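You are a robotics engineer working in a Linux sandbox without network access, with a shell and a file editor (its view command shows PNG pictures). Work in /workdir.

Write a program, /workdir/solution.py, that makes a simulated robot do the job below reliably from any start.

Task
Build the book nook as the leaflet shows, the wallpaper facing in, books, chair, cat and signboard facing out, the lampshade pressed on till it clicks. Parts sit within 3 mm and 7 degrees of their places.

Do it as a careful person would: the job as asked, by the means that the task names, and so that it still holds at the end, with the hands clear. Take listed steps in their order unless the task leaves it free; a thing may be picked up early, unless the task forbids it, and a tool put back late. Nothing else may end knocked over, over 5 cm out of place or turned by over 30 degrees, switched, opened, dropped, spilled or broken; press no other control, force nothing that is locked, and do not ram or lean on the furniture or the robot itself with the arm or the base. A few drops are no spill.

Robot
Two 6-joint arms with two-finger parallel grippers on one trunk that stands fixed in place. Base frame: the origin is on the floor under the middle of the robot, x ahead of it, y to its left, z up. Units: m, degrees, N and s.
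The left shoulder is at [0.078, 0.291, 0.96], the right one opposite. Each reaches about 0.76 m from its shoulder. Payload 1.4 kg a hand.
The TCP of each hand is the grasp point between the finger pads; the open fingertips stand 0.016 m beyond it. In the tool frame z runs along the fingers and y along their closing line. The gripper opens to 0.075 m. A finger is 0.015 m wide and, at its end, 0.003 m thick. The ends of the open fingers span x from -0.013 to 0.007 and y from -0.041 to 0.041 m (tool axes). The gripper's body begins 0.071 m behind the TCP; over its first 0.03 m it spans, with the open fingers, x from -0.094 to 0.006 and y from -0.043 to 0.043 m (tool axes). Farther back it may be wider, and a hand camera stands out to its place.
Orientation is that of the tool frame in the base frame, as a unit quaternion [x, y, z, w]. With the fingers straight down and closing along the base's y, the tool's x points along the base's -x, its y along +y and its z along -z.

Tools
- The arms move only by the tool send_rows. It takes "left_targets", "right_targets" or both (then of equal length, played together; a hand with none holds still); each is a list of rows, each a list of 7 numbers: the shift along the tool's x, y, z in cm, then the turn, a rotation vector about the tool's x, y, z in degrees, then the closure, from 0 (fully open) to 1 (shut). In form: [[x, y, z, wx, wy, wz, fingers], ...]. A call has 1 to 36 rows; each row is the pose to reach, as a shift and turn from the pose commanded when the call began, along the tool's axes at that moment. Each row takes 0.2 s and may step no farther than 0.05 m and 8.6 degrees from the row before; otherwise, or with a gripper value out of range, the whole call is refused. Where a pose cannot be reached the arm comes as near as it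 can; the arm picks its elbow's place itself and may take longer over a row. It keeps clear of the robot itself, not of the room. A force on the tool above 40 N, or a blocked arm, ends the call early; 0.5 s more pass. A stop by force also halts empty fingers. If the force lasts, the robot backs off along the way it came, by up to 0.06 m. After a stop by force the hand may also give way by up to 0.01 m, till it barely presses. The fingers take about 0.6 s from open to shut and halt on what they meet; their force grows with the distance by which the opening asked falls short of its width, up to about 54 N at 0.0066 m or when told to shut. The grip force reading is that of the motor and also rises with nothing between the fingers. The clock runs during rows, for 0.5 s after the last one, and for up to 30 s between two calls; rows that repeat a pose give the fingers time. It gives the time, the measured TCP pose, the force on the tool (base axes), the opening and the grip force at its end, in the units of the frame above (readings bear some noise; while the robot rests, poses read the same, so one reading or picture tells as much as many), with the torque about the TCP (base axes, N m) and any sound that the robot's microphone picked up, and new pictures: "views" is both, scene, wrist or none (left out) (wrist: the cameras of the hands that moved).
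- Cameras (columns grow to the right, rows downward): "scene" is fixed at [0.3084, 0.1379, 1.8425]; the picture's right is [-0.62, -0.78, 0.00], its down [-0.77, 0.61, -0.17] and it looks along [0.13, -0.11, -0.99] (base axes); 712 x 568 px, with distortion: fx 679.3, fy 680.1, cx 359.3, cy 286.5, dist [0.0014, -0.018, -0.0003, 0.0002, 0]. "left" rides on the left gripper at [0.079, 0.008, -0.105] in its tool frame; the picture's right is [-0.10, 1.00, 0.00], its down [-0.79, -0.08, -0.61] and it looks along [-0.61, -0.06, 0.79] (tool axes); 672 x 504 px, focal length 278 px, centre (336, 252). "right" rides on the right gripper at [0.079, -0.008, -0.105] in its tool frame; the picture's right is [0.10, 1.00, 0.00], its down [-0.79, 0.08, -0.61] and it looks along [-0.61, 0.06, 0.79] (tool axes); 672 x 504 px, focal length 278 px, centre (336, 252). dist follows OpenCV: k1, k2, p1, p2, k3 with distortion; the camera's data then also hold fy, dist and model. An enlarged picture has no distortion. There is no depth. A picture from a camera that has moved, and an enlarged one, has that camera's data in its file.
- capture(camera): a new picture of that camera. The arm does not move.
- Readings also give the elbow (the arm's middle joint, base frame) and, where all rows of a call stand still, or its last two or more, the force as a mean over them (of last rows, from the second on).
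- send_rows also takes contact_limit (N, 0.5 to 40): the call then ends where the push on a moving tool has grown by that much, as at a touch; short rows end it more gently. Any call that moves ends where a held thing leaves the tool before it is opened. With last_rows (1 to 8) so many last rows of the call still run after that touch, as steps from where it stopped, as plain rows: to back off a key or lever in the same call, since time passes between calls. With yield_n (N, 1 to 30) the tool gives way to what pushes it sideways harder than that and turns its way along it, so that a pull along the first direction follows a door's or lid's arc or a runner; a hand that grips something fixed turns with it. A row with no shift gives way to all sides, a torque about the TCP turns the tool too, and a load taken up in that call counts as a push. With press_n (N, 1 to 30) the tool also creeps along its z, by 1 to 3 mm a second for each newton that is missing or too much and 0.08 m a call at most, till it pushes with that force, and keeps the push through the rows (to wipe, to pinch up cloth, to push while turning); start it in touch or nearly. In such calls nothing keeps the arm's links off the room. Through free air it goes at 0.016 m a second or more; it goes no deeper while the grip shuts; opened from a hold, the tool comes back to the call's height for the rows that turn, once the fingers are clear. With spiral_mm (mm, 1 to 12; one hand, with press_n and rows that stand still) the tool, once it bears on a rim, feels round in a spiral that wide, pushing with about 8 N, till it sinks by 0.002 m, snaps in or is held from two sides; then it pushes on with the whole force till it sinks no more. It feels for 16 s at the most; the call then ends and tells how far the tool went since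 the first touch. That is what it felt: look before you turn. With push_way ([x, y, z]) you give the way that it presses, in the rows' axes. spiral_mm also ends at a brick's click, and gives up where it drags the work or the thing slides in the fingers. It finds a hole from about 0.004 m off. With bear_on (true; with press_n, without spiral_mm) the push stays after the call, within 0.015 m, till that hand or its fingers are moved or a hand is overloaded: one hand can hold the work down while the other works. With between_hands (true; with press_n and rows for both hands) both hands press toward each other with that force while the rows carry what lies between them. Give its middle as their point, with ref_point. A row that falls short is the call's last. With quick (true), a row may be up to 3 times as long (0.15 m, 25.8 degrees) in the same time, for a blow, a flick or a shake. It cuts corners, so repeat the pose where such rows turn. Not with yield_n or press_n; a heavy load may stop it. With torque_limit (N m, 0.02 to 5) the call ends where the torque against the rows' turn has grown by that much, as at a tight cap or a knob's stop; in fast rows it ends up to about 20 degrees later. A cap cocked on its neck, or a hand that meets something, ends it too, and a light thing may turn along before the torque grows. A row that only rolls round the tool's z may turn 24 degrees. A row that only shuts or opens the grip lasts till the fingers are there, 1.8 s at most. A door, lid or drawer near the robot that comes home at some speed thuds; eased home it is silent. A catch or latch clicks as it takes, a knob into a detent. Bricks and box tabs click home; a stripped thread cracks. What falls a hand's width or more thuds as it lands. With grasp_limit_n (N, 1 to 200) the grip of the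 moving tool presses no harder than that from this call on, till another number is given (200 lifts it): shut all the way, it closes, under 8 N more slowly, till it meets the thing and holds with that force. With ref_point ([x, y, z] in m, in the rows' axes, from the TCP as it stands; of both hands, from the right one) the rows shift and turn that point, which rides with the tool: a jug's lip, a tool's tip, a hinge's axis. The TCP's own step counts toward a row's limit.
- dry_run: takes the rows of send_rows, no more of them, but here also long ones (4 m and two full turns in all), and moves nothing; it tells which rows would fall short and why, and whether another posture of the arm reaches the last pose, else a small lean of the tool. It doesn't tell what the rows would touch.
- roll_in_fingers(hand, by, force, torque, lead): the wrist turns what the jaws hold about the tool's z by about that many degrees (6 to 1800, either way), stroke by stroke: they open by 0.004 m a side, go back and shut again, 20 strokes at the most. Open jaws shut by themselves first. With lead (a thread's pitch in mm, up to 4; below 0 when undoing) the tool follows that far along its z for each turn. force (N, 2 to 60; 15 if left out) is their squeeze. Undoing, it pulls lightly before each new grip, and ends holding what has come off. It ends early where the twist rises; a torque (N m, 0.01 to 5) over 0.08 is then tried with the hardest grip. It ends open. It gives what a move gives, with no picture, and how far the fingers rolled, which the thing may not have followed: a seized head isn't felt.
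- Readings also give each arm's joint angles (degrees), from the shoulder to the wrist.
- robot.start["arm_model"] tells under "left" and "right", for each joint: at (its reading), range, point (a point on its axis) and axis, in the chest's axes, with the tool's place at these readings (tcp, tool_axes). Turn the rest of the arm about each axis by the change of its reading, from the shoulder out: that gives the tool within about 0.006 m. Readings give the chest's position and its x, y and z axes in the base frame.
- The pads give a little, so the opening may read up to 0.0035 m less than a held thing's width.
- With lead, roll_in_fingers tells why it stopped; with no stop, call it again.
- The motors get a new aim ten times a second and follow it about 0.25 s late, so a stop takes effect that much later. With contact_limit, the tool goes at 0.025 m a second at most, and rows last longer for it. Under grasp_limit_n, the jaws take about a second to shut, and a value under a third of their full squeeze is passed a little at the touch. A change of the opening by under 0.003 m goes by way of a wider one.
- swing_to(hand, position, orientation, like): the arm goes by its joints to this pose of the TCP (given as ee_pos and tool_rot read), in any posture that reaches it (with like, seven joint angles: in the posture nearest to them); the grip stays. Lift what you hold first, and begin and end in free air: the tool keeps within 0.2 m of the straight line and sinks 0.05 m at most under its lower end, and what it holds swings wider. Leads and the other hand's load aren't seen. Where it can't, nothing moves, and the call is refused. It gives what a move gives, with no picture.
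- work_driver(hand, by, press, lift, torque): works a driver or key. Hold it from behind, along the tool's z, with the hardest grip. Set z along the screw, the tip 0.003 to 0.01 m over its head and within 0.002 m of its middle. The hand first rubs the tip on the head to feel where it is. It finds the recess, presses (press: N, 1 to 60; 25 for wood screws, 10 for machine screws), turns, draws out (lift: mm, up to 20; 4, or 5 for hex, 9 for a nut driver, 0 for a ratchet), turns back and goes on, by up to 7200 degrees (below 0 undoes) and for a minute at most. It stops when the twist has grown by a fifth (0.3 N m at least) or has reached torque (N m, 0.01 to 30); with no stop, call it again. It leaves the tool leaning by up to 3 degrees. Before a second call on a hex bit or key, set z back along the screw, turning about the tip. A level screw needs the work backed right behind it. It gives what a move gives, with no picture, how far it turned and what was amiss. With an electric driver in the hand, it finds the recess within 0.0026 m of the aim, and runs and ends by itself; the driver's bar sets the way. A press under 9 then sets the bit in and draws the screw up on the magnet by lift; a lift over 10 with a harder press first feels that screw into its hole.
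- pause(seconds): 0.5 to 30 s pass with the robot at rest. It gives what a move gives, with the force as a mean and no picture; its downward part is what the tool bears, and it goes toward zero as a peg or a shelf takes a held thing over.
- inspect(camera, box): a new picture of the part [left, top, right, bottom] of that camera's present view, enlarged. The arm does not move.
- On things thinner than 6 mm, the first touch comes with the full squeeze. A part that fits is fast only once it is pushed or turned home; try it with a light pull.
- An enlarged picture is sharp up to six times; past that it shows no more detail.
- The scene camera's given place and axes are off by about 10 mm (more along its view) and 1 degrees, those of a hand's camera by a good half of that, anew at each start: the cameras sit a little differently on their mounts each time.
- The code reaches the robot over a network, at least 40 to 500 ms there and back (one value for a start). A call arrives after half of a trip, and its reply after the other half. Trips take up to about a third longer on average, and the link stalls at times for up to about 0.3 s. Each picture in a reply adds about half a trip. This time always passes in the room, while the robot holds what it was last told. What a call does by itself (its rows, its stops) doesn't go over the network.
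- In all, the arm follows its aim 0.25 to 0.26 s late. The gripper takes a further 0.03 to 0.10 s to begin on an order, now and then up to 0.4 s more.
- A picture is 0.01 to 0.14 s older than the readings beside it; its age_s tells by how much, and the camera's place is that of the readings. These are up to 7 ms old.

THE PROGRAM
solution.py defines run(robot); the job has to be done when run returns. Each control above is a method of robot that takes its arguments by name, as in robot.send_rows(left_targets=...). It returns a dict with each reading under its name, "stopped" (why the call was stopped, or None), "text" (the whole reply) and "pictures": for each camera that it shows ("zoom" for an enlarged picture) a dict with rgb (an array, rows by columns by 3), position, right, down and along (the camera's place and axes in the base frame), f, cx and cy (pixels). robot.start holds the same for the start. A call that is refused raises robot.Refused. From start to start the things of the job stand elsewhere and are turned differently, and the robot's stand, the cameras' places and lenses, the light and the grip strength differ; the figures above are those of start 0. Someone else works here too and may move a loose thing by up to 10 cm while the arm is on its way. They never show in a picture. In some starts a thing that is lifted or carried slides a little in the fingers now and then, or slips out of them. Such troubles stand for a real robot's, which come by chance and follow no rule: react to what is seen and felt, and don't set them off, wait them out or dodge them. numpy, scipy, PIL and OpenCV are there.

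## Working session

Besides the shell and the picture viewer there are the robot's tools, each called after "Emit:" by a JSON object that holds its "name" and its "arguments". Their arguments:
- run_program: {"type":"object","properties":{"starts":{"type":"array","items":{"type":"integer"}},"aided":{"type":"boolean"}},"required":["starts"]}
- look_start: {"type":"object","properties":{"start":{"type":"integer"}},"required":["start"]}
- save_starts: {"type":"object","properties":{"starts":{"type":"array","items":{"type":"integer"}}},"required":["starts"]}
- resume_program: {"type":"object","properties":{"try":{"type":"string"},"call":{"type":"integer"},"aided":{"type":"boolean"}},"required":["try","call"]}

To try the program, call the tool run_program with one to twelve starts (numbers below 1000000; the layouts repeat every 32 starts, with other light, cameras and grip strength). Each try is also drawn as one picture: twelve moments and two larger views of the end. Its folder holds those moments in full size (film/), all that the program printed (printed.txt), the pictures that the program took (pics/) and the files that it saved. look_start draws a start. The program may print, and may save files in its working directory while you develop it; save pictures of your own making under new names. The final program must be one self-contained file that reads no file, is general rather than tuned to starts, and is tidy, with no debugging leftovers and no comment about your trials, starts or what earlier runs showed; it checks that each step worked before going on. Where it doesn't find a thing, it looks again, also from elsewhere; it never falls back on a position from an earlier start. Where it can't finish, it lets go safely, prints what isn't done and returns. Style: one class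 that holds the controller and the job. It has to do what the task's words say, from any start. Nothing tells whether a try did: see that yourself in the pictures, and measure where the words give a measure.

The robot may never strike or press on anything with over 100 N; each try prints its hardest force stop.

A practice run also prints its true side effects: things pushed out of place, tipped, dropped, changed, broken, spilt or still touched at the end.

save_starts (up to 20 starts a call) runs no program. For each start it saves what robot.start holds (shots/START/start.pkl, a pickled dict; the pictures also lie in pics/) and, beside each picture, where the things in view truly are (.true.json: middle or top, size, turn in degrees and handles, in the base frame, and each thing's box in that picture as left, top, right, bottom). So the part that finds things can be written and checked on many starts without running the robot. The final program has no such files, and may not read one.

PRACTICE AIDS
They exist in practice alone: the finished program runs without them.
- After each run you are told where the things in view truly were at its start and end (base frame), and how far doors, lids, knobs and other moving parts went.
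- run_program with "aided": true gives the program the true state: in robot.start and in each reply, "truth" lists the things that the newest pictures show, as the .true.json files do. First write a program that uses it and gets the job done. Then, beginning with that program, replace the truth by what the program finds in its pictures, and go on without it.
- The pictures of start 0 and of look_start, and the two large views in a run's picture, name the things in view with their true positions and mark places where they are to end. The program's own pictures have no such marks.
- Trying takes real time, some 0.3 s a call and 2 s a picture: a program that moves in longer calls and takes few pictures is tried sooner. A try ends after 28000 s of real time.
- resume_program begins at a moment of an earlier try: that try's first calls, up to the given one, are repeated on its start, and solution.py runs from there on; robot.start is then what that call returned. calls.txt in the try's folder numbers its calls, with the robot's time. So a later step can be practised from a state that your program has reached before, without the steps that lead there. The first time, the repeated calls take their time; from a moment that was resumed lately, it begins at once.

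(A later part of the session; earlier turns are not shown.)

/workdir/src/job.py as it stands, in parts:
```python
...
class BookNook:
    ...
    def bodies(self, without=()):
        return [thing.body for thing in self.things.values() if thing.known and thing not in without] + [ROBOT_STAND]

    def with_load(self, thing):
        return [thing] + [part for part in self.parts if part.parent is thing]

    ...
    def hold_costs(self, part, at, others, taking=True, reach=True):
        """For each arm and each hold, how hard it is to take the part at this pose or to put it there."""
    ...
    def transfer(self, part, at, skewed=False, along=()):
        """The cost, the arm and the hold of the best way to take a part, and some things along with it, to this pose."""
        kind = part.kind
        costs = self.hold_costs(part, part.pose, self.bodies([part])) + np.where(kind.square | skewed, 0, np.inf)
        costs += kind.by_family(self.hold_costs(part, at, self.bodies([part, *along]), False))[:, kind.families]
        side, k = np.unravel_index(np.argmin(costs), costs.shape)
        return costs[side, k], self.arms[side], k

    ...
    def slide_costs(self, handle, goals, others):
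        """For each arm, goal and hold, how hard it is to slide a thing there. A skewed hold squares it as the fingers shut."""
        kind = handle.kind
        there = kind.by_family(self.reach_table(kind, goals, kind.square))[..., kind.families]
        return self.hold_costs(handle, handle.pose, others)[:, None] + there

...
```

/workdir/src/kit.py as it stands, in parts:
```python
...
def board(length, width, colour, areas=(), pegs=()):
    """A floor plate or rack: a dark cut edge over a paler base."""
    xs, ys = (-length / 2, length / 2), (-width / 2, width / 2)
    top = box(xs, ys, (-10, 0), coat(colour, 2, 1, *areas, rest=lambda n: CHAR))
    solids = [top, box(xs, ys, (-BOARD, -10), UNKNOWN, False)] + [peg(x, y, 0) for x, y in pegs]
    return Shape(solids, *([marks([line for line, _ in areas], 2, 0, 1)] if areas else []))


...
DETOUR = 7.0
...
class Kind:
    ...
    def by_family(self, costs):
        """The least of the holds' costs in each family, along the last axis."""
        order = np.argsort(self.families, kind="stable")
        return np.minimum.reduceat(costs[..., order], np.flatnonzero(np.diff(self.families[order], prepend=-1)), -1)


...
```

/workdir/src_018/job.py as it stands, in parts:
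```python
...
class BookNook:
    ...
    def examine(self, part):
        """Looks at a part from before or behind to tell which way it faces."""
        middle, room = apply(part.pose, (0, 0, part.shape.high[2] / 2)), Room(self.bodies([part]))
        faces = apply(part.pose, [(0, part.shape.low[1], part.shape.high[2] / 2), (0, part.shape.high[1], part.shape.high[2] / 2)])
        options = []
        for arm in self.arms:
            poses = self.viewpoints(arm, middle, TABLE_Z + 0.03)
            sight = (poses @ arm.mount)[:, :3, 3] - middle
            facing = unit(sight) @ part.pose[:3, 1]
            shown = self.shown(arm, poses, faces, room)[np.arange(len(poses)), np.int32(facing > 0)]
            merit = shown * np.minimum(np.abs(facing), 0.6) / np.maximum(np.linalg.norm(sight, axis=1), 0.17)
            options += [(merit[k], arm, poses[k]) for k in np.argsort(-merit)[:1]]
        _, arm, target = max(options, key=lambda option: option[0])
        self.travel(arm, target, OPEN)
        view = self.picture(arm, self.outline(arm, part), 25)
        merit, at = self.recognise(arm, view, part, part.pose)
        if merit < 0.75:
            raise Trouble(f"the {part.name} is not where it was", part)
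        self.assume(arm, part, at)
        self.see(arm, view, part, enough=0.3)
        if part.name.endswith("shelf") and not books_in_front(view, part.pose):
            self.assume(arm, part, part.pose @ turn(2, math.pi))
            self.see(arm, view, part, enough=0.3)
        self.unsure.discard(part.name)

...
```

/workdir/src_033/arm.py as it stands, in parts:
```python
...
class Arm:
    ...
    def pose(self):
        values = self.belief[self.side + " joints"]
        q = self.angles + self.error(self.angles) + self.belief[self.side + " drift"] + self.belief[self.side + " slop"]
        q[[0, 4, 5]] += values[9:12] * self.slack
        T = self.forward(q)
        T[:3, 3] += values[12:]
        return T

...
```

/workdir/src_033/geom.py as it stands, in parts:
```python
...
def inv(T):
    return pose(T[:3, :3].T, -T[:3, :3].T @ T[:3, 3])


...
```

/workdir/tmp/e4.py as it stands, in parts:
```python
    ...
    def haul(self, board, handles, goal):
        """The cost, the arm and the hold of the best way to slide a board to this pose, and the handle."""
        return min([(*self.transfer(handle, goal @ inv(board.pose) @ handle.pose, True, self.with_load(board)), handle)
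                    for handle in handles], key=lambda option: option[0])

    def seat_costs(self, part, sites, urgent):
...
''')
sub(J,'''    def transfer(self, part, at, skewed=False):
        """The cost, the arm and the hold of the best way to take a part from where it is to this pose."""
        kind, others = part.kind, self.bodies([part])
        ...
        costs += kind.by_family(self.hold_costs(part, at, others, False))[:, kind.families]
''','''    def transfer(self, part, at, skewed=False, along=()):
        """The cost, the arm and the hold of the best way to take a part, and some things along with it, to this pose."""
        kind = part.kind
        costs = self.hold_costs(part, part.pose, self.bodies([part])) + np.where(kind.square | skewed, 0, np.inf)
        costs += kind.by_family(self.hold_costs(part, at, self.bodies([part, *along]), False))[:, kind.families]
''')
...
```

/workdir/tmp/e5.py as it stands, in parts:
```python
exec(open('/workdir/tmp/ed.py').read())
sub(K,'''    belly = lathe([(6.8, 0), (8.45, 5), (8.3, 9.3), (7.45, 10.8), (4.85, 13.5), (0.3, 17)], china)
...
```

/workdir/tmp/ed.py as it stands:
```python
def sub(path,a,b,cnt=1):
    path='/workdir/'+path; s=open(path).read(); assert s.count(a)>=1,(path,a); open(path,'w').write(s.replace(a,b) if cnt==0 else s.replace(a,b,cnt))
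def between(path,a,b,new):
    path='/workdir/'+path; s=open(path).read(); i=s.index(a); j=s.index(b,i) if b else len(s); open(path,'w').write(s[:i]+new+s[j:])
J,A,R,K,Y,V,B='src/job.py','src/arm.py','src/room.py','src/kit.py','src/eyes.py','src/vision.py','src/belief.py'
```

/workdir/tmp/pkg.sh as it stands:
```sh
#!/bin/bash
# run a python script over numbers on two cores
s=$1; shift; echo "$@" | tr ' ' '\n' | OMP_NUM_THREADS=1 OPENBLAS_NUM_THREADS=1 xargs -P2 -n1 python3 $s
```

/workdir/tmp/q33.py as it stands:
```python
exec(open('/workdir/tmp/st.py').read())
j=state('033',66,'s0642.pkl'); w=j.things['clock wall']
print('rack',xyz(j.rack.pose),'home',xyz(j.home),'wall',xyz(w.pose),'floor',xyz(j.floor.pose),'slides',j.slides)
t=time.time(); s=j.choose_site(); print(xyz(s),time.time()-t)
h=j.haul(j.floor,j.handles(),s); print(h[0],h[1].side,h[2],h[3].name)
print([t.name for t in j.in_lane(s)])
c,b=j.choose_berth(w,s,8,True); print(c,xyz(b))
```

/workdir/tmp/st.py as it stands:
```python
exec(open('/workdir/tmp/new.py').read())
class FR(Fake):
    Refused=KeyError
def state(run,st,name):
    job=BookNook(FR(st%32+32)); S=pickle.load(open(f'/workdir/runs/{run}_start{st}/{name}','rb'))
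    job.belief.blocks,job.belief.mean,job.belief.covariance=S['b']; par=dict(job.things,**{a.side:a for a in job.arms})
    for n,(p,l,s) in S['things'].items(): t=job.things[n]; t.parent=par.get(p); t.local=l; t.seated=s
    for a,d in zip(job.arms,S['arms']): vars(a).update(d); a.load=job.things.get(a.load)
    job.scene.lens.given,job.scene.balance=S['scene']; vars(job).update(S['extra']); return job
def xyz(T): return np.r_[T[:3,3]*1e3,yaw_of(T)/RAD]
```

```bash
cd /workdir && grep -n "def slide" -A26 src_033/job.py | head -80; sed -n 1,246p src/room.py
```

```text
469:    def slide_costs(self, handle, goals, others):
470-        """For each arm, goal and hold, how hard it is to slide a thing there. A skewed hold squares it as the fingers shut."""
471-        kind = handle.kind
472-        there = kind.by_family(self.reach_table(kind, goals, kind.square))[..., kind.families]
473-        return self.hold_costs(handle, handle.pose, others)[:, None] + there
474-
475-    def lane(self, board, goal):
476-        """The floor plate or a rack at some places on its way to this pose."""
477-        return [Body(board.shape, blend(board.pose, goal, share)) for share in np.linspace(0, 1, 6)]
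478-
479-    def in_lane(self, site):
480-        """The things that are in the way if the floor plate is slid to this site."""
481-        outlines = [footprint(body) for body in self.lane(self.floor, site)]
482-        return [thing for thing in self.things.values() if thing is not self.floor and not thing.parent
483-                for outline in [footprint(thing.body)] if math.dist(outline.mean(0), site[:2, 3]) < 0.45
484-                and any(distance_between(outline, one) < margin * MM for one, margin in zip(outlines[1:], (5, 7, 7, 7, 14)))]
485-
486-    def berths(self, homeward, others):
487-        """The wall rack's pose and those to which it can be slid among these bodies, or back to its place; and the costs."""
488-        rack, handle, steps = self.rack, self.things["clock wall"], range(-36, 37, 12)
489-        if homeward:
490-            berths = around(self.home, steps, steps, range(-24, 25, 8))
491-            berths = berths[np.linalg.norm(berths[:, :2, 3] - self.home[:2, 3], axis=1) < 39 * MM]
492-        else:
493-            berths = around(rack.pose, range(-120, 61, 20), range(-90, 240, 30), range(-105, 106, 15))
494-        room = Room([body for body in others if body.name not in [one.name for one in self.with_load(rack)]])
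495-        least = min(4 * MM, room.clearance(rack.pose[None], rack.kind.cloud)[0])
--
792:    def slide(self, board, handle, goal):
793-        """Slides the floor plate or a rack over the table, holding it by a handle that stands on it."""
794-        costs = self.slide_costs(handle, [goal @ inv(board.pose)] @ handle.pose, self.bodies([handle]))[:, 0]
795-        side, k = np.unravel_index(np.argmin(costs), costs.shape)
796-        if costs[side, k] == np.inf:
797-            raise Trouble(f"the {board.name} is out of reach")
798-        arm, place = self.arms[side], handle.relative
799-        self.take(arm, handle, k)
800-        if handle is not board:
801-            board.put(arm, handle.relative @ inv(place), spread(2, 1, 1, 1))
802-        try:
803-            self.drag(arm, board, goal)
804-        finally:
805-            board.hand_over(None)
806-            if handle is not board:
807-                handle.put(board, place, spread(0.4, 0.2, 1, 0.3))
808-            board.settle()
809-            self.let_go(arm, None if handle is board else board)
810-        handle.mishaps[:] = 0
811-        self.sight(arm, board)
812-
813-    def drag(self, arm, board, goal):
814-        """Draws a held board to a pose in stages, as long as its handle stays upright."""
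815-        start, way = board.pose, to_vector(inv(board.pose) @ goal)
816-        stages = math.ceil(max(np.linalg.norm(way[:3]) / 0.045, abs(way[5]) / (18 * RAD), 1))
817-        for stage in range(1, stages + 3):
818-            self.push(arm, board, [(board.pose, 1), (blend(start, goal, min(stage / stages, 1)), 1)], step=0.006)


# ---------------------------------------------------------------- free room and ways through it

MARGINS = np.array([1.5, 3, 5, 8, 12, 19, 30]) * MM
CELL, MAP_CORNER, MAP_SIZE = 1.5 * MM, np.array([0.05, -0.78]), (680, 1100)


def grid(*ranges, pitch=8.0):
    """Points on the outside of a box, given in mm."""
    ticks = [np.linspace(a, b, int(math.ceil((b - a) / pitch)) + 1) for a, b in ranges]
    points = np.stack(np.meshgrid(*ticks), -1).reshape(-1, 3)
    return points[((points == points.min(0)) | (points == points.max(0))).any(1)] * MM


@functools.lru_cache(64)
def finger_cloud(gap):
    slices = []
    for z in np.r_[16:-10:-4, -12:-52:-7]:
        back, thick = np.interp(-z, (-16, 0, 40, 50), (-6, -18, -60, -95)), np.interp(-z, (-16, 10, 50), (3, 7.5, 24))
        slices.append(grid((back, 7), (gap / MM / 2, gap / MM / 2 + thick), (z, z), pitch=5 if z > -10 else 9))
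    return np.concatenate([part * (1, side, 1) for part in slices for side in (-1, 1)])


@functools.lru_cache(64)
def palm_cloud(gap):
    wide, around = gap / MM / 2 + 28, np.arange(40) * math.pi / 20
    wrist = [np.c_[r * np.cos(around) - 44, r * np.sin(around), np.full(40, z)] * MM
             for r, z in ((30, -110), (45, -137), (80, -140), (70, -195))]
    return np.concatenate([grid((-97, 7), (-wide, wide), (-50, -50), pitch=9), grid((-97, 7), (-48, 48), (-88, -62), pitch=13),
                           grid((7, 67), (-10, 10), (-122, -108), pitch=14),
                           grid((67, 95), (-22, 22), (-122, -99), pitch=10), *wrist])


class Room:
    """Maps of how high the things reach, each grown by one of the margins."""

    def __init__(self, bodies, ground=0.0):
        pieces = [apply(body.pose, solid.points) for body in bodies for solid in body.shape.solids]
        pieces = [(points[:, 2].max(), cv2.convexHull(np.int32(np.round((points[:, 1::-1] - MAP_CORNER[::-1]) / CELL * 8))))
                  for points in pieces if points[:, 2].max() > ground]
        self.maps = np.empty((len(MARGINS), *MAP_SIZE), np.int16)
        for heights, margin in zip(self.maps, MARGINS):
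            heights[:] = round((ground + margin) * 1e4)
            for top, outline in sorted(pieces, key=lambda piece: piece[0]):
                cv2.fillConvexPoly(heights, outline, round((top + margin) * 1e4), shift=3)
                cv2.polylines(heights, [outline], True, round((top + margin) * 1e4), round(2 * margin / CELL), shift=3)

    def lift(self, poses, cloud, levels):
        """By how much each pose must rise for these points, carried by it, to keep the margin of this number."""
        result, levels = np.zeros(len(poses)), np.broadcast_to(levels, len(poses)).astype(np.int32)
        for first in range(0, len(poses), 60):
            some = slice(first, first + 60)
            rows = np.float32(poses[some, :3].transpose(1, 0, 2))
            x, y, z = rows.reshape(-1, 4).dot(np.float32(np.c_[cloud, np.ones(len(cloud))].T)).reshape(3, -1, len(cloud))
            i, j = (np.clip((v - corner) / CELL + 0.5, 0, size - 1).astype(np.int32)
                    for v, corner, size in zip((x, y), MAP_CORNER.tolist(), MAP_SIZE))
            tops = self.maps.ravel()[(levels[some, None] * MAP_SIZE[0] + i) * MAP_SIZE[1] + j]
            result[some] = (tops * np.float32(1e-4) - z).max(1)
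        return result

    def clearance(self, poses, cloud):
        """For each pose, the widest margin by which these points keep clear."""
        kept = np.zeros(len(poses), int)
        for step in (4, 2, 1):
            kept += step * (self.lift(poses, cloud, kept + step - 1) < 0)
        return np.r_[0, MARGINS][kept]

    def in_sight(self, eyes, points, short=8 * MM):
        """Whether the lines from the eyes are free up to a little short of the points."""
        eyes, points = np.broadcast_arrays(eyes, points)
        lines = np.zeros((len(eyes), 4, 4))
        lines[:, :3, 3] = points + short * unit(eyes - points)
        lines[:, :3, 0] = eyes - lines[:, :3, 3]
        return self.lift(lines, np.outer(np.linspace(0, 1, 50) ** 2, (1, 0, 0)), 0) < 0


def poses_of(states):
    """Tool poses from rows of x, y, z, heading and lean."""
    x, y, z, heading, lean = np.moveaxis(np.asarray(states, float), -1, 0)
    ch, sh, cl, sl, none = np.cos(heading), np.sin(heading), np.cos(lean), np.sin(lean), 0 * x
    rows = [(-ch * cl, -sh, ch * sl, x), (-sh * cl, ch, sh * sl, y), (-sl, none, -cl, z), (none, none, none, none + 1)]
    return np.stack([np.stack(row, -1) for row in rows], -2)


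def state_of(T, arm):
    """The reverse, with the heading counted the way that this arm's wrist can turn."""
    azimuth = math.atan2(*(T[1::-1, 3] - arm.base[1::-1]))
    return np.r_[T[:3, 3], azimuth + wrap(math.atan2(-T[0, 1], T[1, 1]) - azimuth), math.atan2(-T[2, 0], -T[2, 2])]


LEVEL_SCALE = np.array([1, 1, 0, 0.12, 0.2])


def arch(along, heights):
    """The lowest bow that stays above these heights."""
    points = np.r_[np.c_[along, heights], [(along[0], -1), (along[-1], -1)]]
    top = np.sort([k for k in ConvexHull(points).vertices if k < len(along)])
    return np.interp(along, along[top], heights[top])


def find_way(arm, room, cloud, start, goal):
    """States of the tool, one for each row, on a way that keeps well clear of all things; None if there is none."""
    ends, random = np.array([start, goal]), np.random.default_rng(0)
    own = room.clearance(poses_of(ends), cloud)
    own[own == 0] = -3 * MM
    _, own_joints, own_stretch = arm.solve(poses_of(ends))

    def length(a, b):
        return np.linalg.norm((b - a) * LEVEL_SCALE, axis=-1)

    def reachable(states):
        _, joints, stretch = arm.solve(poses_of(states))
        return (joints > min(3 * RAD, own_joints.min() - 0.5 * RAD)) & (stretch > min(4 * MM, own_stretch.min() - MM))

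    def needed(states, margin):
        wanted = np.minimum(margin, (own + 0.7 * length(states[:, None], ends)).min(1))
        levels = np.searchsorted(MARGINS, wanted + 1e-6) - 1
        return (states[:, 2] + room.lift(poses_of(states), cloud, np.maximum(levels, 0))) * (levels >= 0)

    def course(a, b, margin):
        states = np.linspace(a, b, int(length(a, b) / (0.5 * margin)) + 2)
        out = np.array([a, b])[:, :2] - arm.base[:2]
        radius, azimuth = (np.linspace(*pair, len(states)) for pair in (np.hypot(*out.T), np.arctan2(*out.T[::-1])))
        states[:, :2] = arm.base[:2] + radius[:, None] * np.c_[np.cos(azimuth), np.sin(azimuth)]
        along = np.cumsum(np.r_[0, length(states[:-1], states[1:]) + 1e-6])
        states[:, 2] = arch(along, np.maximum(states[:, 2], ndimage.maximum_filter1d(needed(states, margin), 3)))
        return states if reachable(states).all() else None

    steps = [(far * math.cos(end[3] + a), far * math.sin(end[3] + a), 0, 0, 0) + end for end in ends
             for a in np.arange(8) * math.pi / 4 for far in (0.05, 0.11, 0.18)]
    between = start + random.random((150, 1)) * (goal - start)
    between[:, :2] += (arm.base[:2] - between[:, :2]) * random.uniform(-0.3, 0.55, (150, 1))
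    between += random.normal(size=(150, 5)) * (0.04, 0.04, 0, 0.3, 0.25)
    for margin in MARGINS[:1:-1]:
        legs = [course(start, goal, margin)]
        if legs[0] is None:
            nodes = np.r_[steps, between]
            nodes[:, 2] = np.maximum(nodes[:, 2], needed(nodes, margin))
            nodes = nodes[reachable(nodes)]
            nodes = nodes[np.argsort(length(start, nodes) + length(nodes, goal))]
            legs = join(nodes, ends, functools.partial(course, margin=margin), length)
        if legs:
            return paced(np.concatenate([[start], *legs, [goal]]), room, cloud)
    return None


def join(nodes, ends, course, length):
    """Legs from one end to the other by way of one node, or else of two."""
    firsts, lasts = [], []
    for node in nodes:
        first, last = course(ends[0], node), course(node, ends[1])
        if first is not None and last is not None:
            return [first, last]
        firsts += [] if first is None else [first]
        lasts += [] if last is None else [last]
    pairs = sorted(itertools.product(firsts, lasts),
                   key=lambda pair: sum(length(*leg) for leg in itertools.pairwise((ends[0], pair[0][-1], pair[1][0], ends[1]))))
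    for first, last in pairs[:250]:
        middle = course(first[-1], last[0])
        if middle is not None:
            return [first, middle, last]
    return None


def paced(states, room, cloud):
    """One state for each row: slow at the ends, at sharp corners and where there is little room."""
    steps = np.diff(states, axis=0) * (1, 1, 1, 0.27, 0.27)
    keep = np.linalg.norm(steps, axis=1) > 1e-5
    states, steps = states[np.r_[True, keep]], steps[keep]
    along = np.cumsum(np.r_[0, np.linalg.norm(steps, axis=1)])
    straight = np.r_[-1, (unit(steps[1:]) * unit(steps[:-1])).sum(1), -1][:len(along)]

    def at(places):
        return np.stack([np.interp(places, along, column) for column in states.T], -1)

    places, rows = np.r_[along, np.arange(0, along[-1], 8 * MM)], [0.0]
    limits = 5 * MM + room.clearance(poses_of(at(places)), cloud)
    limits[:len(along)] *= np.maximum(straight, 5 * MM / limits[:len(along)])
    while rows[-1] < along[-1]:
        rows.append(rows[-1] + np.sqrt(limits ** 2 + 8 * MM * np.abs(places - rows[-1])).min())
    return at(np.array(rows[1:] or [1.0]) * along[-1] / max(rows[-1], 1e-9))


def ramp(value, least, plenty):
    """A cost that is 0 where there is plenty, 2 at the least that will do and endless below."""
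    return np.where(value < least, np.inf, 2 * (np.maximum(plenty - value, 0) / (plenty - least)) ** 2)


def reach_costs(arm, places, holds, path=LIFT):
    """How hard it is for an arm to take a thing at these places, and with these holds, through the poses of a path."""
    costs = []
    for step in path:
        q, joints, stretch = arm.solve(places @ step @ holds)
        costs.append(ramp(joints, 4 * RAD, 14 * RAD) + ramp(stretch, 3 * MM, 30 * MM)
                     + 0.3 * np.abs(q[..., 4]) + 0.15 * np.abs(q[..., 5]))
    return np.max(costs, 0)


def room_costs(arm, tools, gaps, others, *gripped):
    """How hard it is to have the hand at these poses, and by how much the fingers keep clear of the other bodies."""
    room, whole = Room(others), Room(others + list(gripped), TABLE_Z)
    fingers, palm = np.zeros(len(tools)), np.zeros(len(tools))
    for gap in np.unique(gaps):
        fingers[gaps == gap] = room.clearance(shift(z=4 * MM) @ tools[gaps == gap], finger_cloud(gap))
        palm[gaps == gap] = whole.clearance(tools[gaps == gap], palm_cloud(gap))
    seen = room.in_sight((tools @ arm.mount)[:, :3, 3], tools[:, :3, 3])
    return 2 * ramp(fingers, 1.4 * MM, 9 * MM) + 1.5 * ramp(palm, 2.9 * MM, 14 * MM) + 2.0 * ~seen, fingers


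def drag_costs(ways):
    """How hard it is to draw a rack these ways by a wall in it, which gives way to a pull along its length."""
    x, y, *_, angle = ways.T
    along = np.maximum(np.abs(x), np.abs(x * np.cos(angle) + y * np.sin(angle)))
    return ramp(-along / np.linalg.norm([x, y, 0.09 * angle + 1e-9], axis=0), -0.65, -0.3)


def cheapest(costs, *additions):
    """The number of the least cost, once these functions are added, which are called only while more than 1 may be gained."""
    costs, stages = np.array(costs, float), np.zeros(len(costs), int)
    while stages[k := np.argmin(costs)] < len(additions) and costs[k] < np.inf:
        costs[k] += additions[stages[k]](k) - 1
        stages[k] += 1
    return k


def corners_at(poses, shape):
    return np.einsum("nij,kj->nki", poses[:, :3, :3], shape.corners) + poses[:, None, :3, 3]


def around(at, xs, ys, angles):
    """Poses that are shifted and turned from this one, by millimetres and degrees."""
    return np.array([shift(x * MM, y * MM) @ at @ turn(2, angle * RAD) for x in xs for y in ys for angle in angles])


def footprint(*bodies):
    return cv2.convexHull(np.float32(np.concatenate([apply(body.pose, body.shape.corners)[:, :2] for body in bodies])))[:, 0]


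def distance_between(one, two):
    """The widest gap along any side of two convex outlines; it is below 0 where they overlap."""
    gaps = []
    for a, b in ((one, two), (two, one)):
        normals = unit((np.roll(a, -1, 0) - a)[:, ::-1] * (1, -1))
        gaps.append(((b @ normals.T).min(0) - (a @ normals.T).max(0)).max())
    return max(gaps)
```

```bash
cd /workdir && cat > tmp/e6.py <<'EOF'
exec(open('/workdir/tmp/ed.py').read())
sub(J,'''        return min([(*self.transfer(handle, goal @ inv(board.pose) @ handle.pose, True, self.with_load(board)), handle)
                    for handle in handles], key=lambda option: option[0])
''','''        options = []
        for handle in handles:
            kind, there = handle.kind, goal @ inv(board.pose) @ handle.pose
            room = kind.by_family(self.hold_costs(handle, there, self.bodies(self.with_load(board)), False, False))
            costs = self.slide_costs(handle, there[None], self.bodies([handle]))[:, 0]
            costs += np.minimum(room[:, kind.families] - kind.costs / 2, 5 * DETOUR).clip(0)
            side, k = np.unravel_index(np.argmin(costs), costs.shape)
            options.append((costs[side, k], self.arms[side], k, handle))
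        return min(options, key=lambda option: option[0])
''')
sub(J,'''    def transfer(self, part, at, skewed=False, along=()):
        """The cost, the arm and the hold of the best way to take a part, and some things along with it, to this pose."""''',
'''    def transfer(self, part, at, skewed=False):
        """The cost, the arm and the hold of the best way to take a part to this pose."""''')
sub(J,'self.bodies([part, *along]), False','self.bodies([part]), False')
EOF
python3 tmp/e6.py; python3 tmp/q33.py; FAST=1 tmp/pkg.sh tmp/dry.py $(seq 32 43) | cut -c1-420
```

```text
rack [622.63 265.44 754.93 -47.49] home [622.62 297.74 754.72 -72.41] wall [592.11 237.21 755.03 -47.44] floor [434.81  25.55 755.05 -79.5 ] slides 2
[450.   145.   755.05  10.5 ] 0.7151520252227783
1.7154800231053033 left 3 railing
['back beam']
2.469004351804059 [622.63 265.44 754.93 -47.49]
32 ok sim 499s pics 157 cpu 12s 
    front be l l15 c0.2 STOW[0.55 0.49] | back bea l l15 c0.2 STOW[0.46 0.61] | floor l l15 c0.2 SLIDE[0.56 0.12]-87>[0.43 0.12]-87  | red shel l l53 c5.2 sk13 STOW[0.49 0.55] | clock wa l l0 c0.8 SLIDE[0.57 0.31]-101>[0.55 0.31]-56  | window w l l30 c1.0+0.5+0.0 | picture  l l22 c0.3+0.1+0.0 | clock wa l l8 c0.2 SLIDE[0.55 0.31]-56>[0.54 0.31]-77  | clock wa l l15 c0.4+0.2+0.0 | back bea l l15 c0.0+0.2+1.1 | front b
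33 ok sim 492s pics 160 cpu 13s 
    front be l l8 c0.2 STOW[0.37 0.19] | back bea l l15 c0.2 STOW[0.52 0.4 ] | floor l l38 c1.0 SLIDE[ 0.58 -0.02]-174>[ 0.43 -0.03]-84  | armchair r l15 c0.0 STOW[ 0.55 -0.23] | clock wa l l38 c9.6 sk13 SLIDE[0.61 0.22]-91>[0.59 0.25]-31  | window w l l38 c0.7+1.5+0.1 | picture  l l22 c0.3+0.2+0.0 | clock wa l l22 c0.2 SLIDE[0.59 0.25]-31>[0.57 0.24]-83  | clock wa l l0 c1.6 SLIDE[0.57 0.24]-83>[0.58 0.25]-115  | cl
34 ok sim 503s pics 160 cpu 13s 
    front be l l8 c0.2 STOW[0.4  0.31] | back bea l l30 c0.6 STOW[0.58 0.55] | floor l l15 c0.2 SLIDE[0.55 0.09]-91>[0.43 0.1 ]-91  | armchair r l0 c0.4 STOW[ 0.4  -0.29] | clock wa l l38 c1.5 SLIDE[0.62 0.3 ]-72>[0.62 0.27]-12  | window w l l38 c0.6+0.5+0.1 | picture  l l30 c0.3+0.1+0.0 | clock wa l l47 c1.4 SLIDE[0.62 0.27]-12>[0.62 0.29]-80  | clock wa l l43 c4.8 SLIDE[0.62 0.29]-80>[0.59 0.29]-88  | clock wa l l8
35 ok sim 506s pics 151 cpu 13s 
    back bea r l8 c0.1 STOW[ 0.43 -0.23] | floor l l8 c0.2 SLIDE[0.46 0.11]-178>[0.41 0.04]-178  | front be l l22 c0.4 STOW[0.46 0.49] | armchair r l8 c0.0 STOW[ 0.31 -0.08] | window w l l22 c1.1+0.2+0.0 | picture  l l38 c1.0+0.4+0.0 | clock wa l l8 c0.3+0.1+0.0 | back bea r l15 c0.0+0.1+1.1 | front be l l8 c0.0+0.1+0.0
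36 ok sim 445s pics 146 cpu 10s 
    front be l l8 c0.2 STOW[0.49 0.46] | back bea l l8 c0.2 STOW[0.28 0.25] | floor l l8 c0.3 SLIDE[0.5  0.08]110>[0.37 0.04]175  | window w l l8 c0.9+0.6+0.0 | picture  l l30 c0.6+0.3+0.0 | clock wa l l8 c0.4+0.1+0.0 | back bea l l8 c0.2+0.1+1.1 | front be l l8 c0.0+0.1+0.0
37 ok sim 501s pics 151 cpu 11s 
    front be l l15 c0.2 STOW[0.55 0.4 ] | back bea r l8 c0.1 STOW[ 0.43 -0.38] | floor l l15 c0.3 SLIDE[0.52 0.03]-89>[0.39 0.04]-101  | armchair r l15 c0.1 STOW[ 0.52 -0.11] | window w l l38 c0.9+0.5+0.2 | picture  l l15 c0.3+0.1+0.0 | clock wa l l15 c2.6+0.7+0.0 | back bea r l22 c0.1+0.2+1.1 | front be l l15 c0.1+0.2+0.0
38 ok sim 540s pics 162 cpu 11s 
    front be l l22 c0.4 STOW[0.46 0.67] | back bea l l30 c0.6 STOW[0.58 0.58] | floor l l15 c0.3 SLIDE[0.57 0.14]-102>[0.43 0.17]-90  | red shel r l38 c0.8 STOW[ 0.37 -0.02] | green sh l l50 c2.4 STOW[0.4 0.7] | clock wa l l22 c0.6 SLIDE[0.58 0.41]-66>[0.58 0.38]-21  | window w l l30 c0.4+1.2+0.0 | picture  l l22 c0.2+0.1+0.0 | clock wa l l22 c0.2 SLIDE[0.58 0.38]-21>[0.57 0.37]-74  | clock wa l l8 c0.9+0.1+0.0 | bac
39 ok sim 495s pics 151 cpu 10s 
    front be r l8 c0.1 STOW[ 0.55 -0.32] | back bea l l8 c0.2 STOW[0.52 0.4 ] | floor l l30 c0.6 SLIDE[0.55 0.04]-69>[0.39 0.04]-4  | armchair r l15 c0.2 STOW[ 0.4  -0.08] | window w l l15 c0.4+0.1+0.0 | picture  l l8 c0.3+0.2+0.0 | clock wa l l38 c0.9+0.4+0.0 | back bea l l8 c0.1+0.1+1.1 | front be r l8 c0.0+0.1+0.0
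41 ok sim 450s pics 151 cpu 11s 
    front be l l8 c0.2 STOW[0.52 0.4 ] | floor l l15 c0.3 SLIDE[0.51 0.06]-86>[0.43 0.07]-86  | green sh l l38 c7.7 sk26 STOW[0.58 0.1 ] | window w l l30 c0.7+0.8+0.0 | picture  l l8 c0.3+0.1+0.0 | clock wa l l22 c0.5+0.4+0.0 | back bea l l0 c2.8 STOW[0.43 0.55] | back bea l l15 c0.0+0.2+1.1 | front be l l8 c0.1+0.2+0.0
40 ok sim 554s pics 172 cpu 15s 
    front be l l15 c1.4 STOW[0.46 0.61] | back bea l l22 c0.6 STOW[0.55 0.58] | floor l l15 c0.3 SLIDE[0.56 0.12]-95>[0.47 0.14]-83  | red shel l l47 c4.4 sk-13 STOW[0.4  0.64] | green sh l l38 c0.5 STOW[0.58 0.16] | armchair l l22 c0.1 STOW[ 0.46 -0.02] | teapot r l43 c0.9 STOW[ 0.43 -0.02] | clock wa l l8 c0.3 SLIDE[0.54 0.37]-90>[0.54 0.37]-60  | window w l l43 c1.9+1.2+0.1 | picture  l l15 c0.3+0.1+0.0 | clock wa
42 ok sim 534s pics 162 cpu 14s 
    front be l l8 c0.2 STOW[0.34 0.22] | back bea l l8 c0.2 STOW[0.4  0.46] | floor r l22 c0.2 SLIDE[0.5  0.01]-90>[ 0.37 -0.01]-90  | blue she r l8 c0.2 STOW[ 0.4  -0.32] | armchair r l15 c0.1 STOW[ 0.52 -0.11] | clock wa l l15 c0.3 SLIDE[0.56 0.24]-94>[0.56 0.24]-49  | window w l l30 c0.5+0.3+0.1 | picture  l l22 c0.3+0.2+0.0 | clock wa l l15 c0.2 SLIDE[0.56 0.24]-49>[0.54 0.26]-94  | clock wa l l30 c0.9+0.4+0.0 | 
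43 ok sim 540s pics 160 cpu 13s 
    back bea l l15 c0.3 STOW[0.55 0.49] | front be l l15 c1.5 STOW[0.46 0.61] | floor l l15 c0.2 SLIDE[0.55 0.11]-92>[0.43 0.12]-92  | clock wa l l15 c0.3 SLIDE[0.54 0.31]-95>[0.52 0.37]-170  | armchair l l47 c2.1 STOW[0.61 0.04] | clock wa l l8 c0.1 SLIDE[0.52 0.37]-170>[0.56 0.34]-65  | window w l l47 c3.5+0.4+0.0 | picture  l l30 c0.6+0.1+0.0 | clock wa l l8 c0.2 SLIDE[0.56 0.34]-65>[0.54 0.33]-79  | clock wa l l1
```

```bash
cd /workdir && time FAST=1 tmp/pkg.sh tmp/stress.py $(seq 0 47) > tmp/stress.txt; grep -c FAIL tmp/stress.txt; sort -k1.2n tmp/stress.txt | cut -c1-230
```

```text
5
S0 32 ok sim 532s pics 162 cpu 11s -87 -99 -83 stows 4 slides 3 red shel r l50 c5.3+0.3+0.9 | clock wa l l-8 c12.9 sk26
S1 33 ok sim 534s pics 166 cpu 16s 179 -93 -83 stows 4 slides 4 clock wa l l38 c10.1 sk13
S2 34 FAIL the teapot is out of reach sim 284s pics 93 cpu 11s 175 -72 -96 stows 4 slides 1 
S3 35 ok sim 479s pics 146 cpu 10s 5 -78 -95 stows 2 slides 1 
S4 36 ok sim 490s pics 146 cpu 9s -87 -65 -93 stows 2 slides 1 
S5 37 ok sim 500s pics 151 cpu 9s 83 -75 -94 stows 3 slides 1 
S6 38 ok sim 574s pics 172 cpu 13s -95 -76 -95 stows 6 slides 3 
S7 39 ok sim 502s pics 151 cpu 10s -170 -96 -93 stows 3 slides 1 
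S8 40 ok sim 575s pics 167 cpu 11s 97 -92 -94 stows 5 slides 3 red shel l l-22 c5.6 sk-13
S9 41 ok sim 496s pics 156 cpu 13s -75 -77 -85 stows 4 slides 1 
S10 42 ok sim 496s pics 152 cpu 10s 93 -82 -84 stows 2 slides 3 
S11 43 FAIL the red shelf is out of reach sim 54s pics 13 cpu 9s -93 -84 -87 stows 2 slides 1 
S12 32 ok sim 512s pics 162 cpu 12s -87 -99 -89 stows 4 slides 3 red shel l l50 c7.8 sk-26
S13 33 ok sim 513s pics 157 cpu 11s 86 -88 -73 stows 3 slides 3 
S14 34 ok sim 544s pics 173 cpu 15s -80 -70 -91 stows 4 slides 6 
S15 35 FAIL the cat is out of reach sim 321s pics 102 cpu 11s 74 -64 -90 stows 3 slides 1 
S16 36 ok sim 484s pics 152 cpu 12s -167 -63 -90 stows 2 slides 3 
S17 37 ok sim 513s pics 154 cpu 11s 88 -86 -97 stows 3 slides 2 
S18 38 ok sim 545s pics 167 cpu 12s 174 -76 -84 stows 5 slides 3 
S19 39 ok sim 497s pics 151 cpu 10s 4 -74 -88 stows 3 slides 1 
S20 40 ok sim 567s pics 169 cpu 12s 173 -96 -90 stows 6 slides 2 
S21 41 ok sim 466s pics 146 cpu 10s -102 -89 -86 stows 2 slides 1 back bea l l15 c5.6+0.2+1.1
S22 42 ok sim 505s pics 157 cpu 10s 92 -95 -76 stows 3 slides 3 lampshad r l38 c6.7+0.1+0.0
S23 43 ok sim 563s pics 167 cpu 13s -87 -83 -92 stows 5 slides 3 
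S24 32 FAIL the teapot is out of reach sim 282s pics 93 cpu 10s -86 -91 -80 stows 4 slides 1 
S25 33 ok sim 468s pics 149 cpu 10s -89 -78 -82 stows 2 slides 2 window w l l53 c4.7+0.4+0.0
S26 34 ok sim 555s pics 174 cpu 18s -175 -81 -87 stows 5 slides 5 clock wa l l53 c6.2
S27 35 ok sim 473s pics 146 cpu 10s 175 -91 -85 stows 2 slides 1 
S28 36 ok sim 513s pics 157 cpu 12s -179 -65 -89 stows 3 slides 3 
S29 37 ok sim 528s pics 157 cpu 12s 174 -65 -93 stows 3 slides 3 
S30 38 ok sim 519s pics 162 cpu 13s -98 -71 -88 stows 4 slides 3 clock wa l l30 c9.6 sk13
S31 39 ok sim 487s pics 151 cpu 12s 3 -88 -91 stows 3 slides 1 
S32 40 ok sim 532s pics 161 cpu 11s 177 -103 -89 stows 5 slides 1 
S33 41 ok sim 504s pics 151 cpu 11s 175 -87 -84 stows 3 slides 1 green sh l l50 c4.9 sk-13
S34 42 ok sim 514s pics 157 cpu 13s -84 -83 -74 stows 3 slides 3 
S35 43 ok sim 563s pics 172 cpu 15s -90 -101 -92 stows 6 slides 3 red shel l l53 c6.4 sk-13 | green sh l l47 c4.9 sk-26
S36 32 FAIL the teapot is out of reach sim 252s pics 83 cpu 9s -90 -98 -79 stows 2 slides 1 
S37 33 ok sim 523s pics 164 cpu 13s -166 -78 -84 stows 3 slides 5 
S38 34 ok sim 493s pics 157 cpu 13s -85 -73 -90 stows 3 slides 3 
S39 35 ok sim 497s pics 146 cpu 11s 84 -87 -89 stows 2 slides 1 
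S40 36 ok sim 483s pics 146 cpu 14s -178 -74 -91 stows 2 slides 1 
S41 37 ok sim 492s pics 146 cpu 10s 2 -69 -93 stows 2 slides 1 
S42 38 ok sim 518s pics 162 cpu 12s -94 -67 -87 stows 4 slides 3 
S43 39 ok sim 528s pics 151 cpu 11s 32 -83 -96 stows 3 slides 1 
S44 40 ok sim 600s pics 176 cpu 15s 90 -104 -93 stows 8 slides 1 
S45 41 ok sim 507s pics 156 cpu 14s -163 -82 -89 stows 4 slides 1 green sh l l43 c5.9 sk-26 | armchair r l0 c0.4+0.2+5.4
S46 42 ok sim 489s pics 154 cpu 13s -90 -94 -78 stows 3 slides 2 
S47 43 ok sim 561s pics 167 cpu 13s -89 -97 -84 stows 5 slides 3 armchair l l47 c5.1 sk-13
real	5m5.589s
user	9m34.326s
sys	0m28.070s
```

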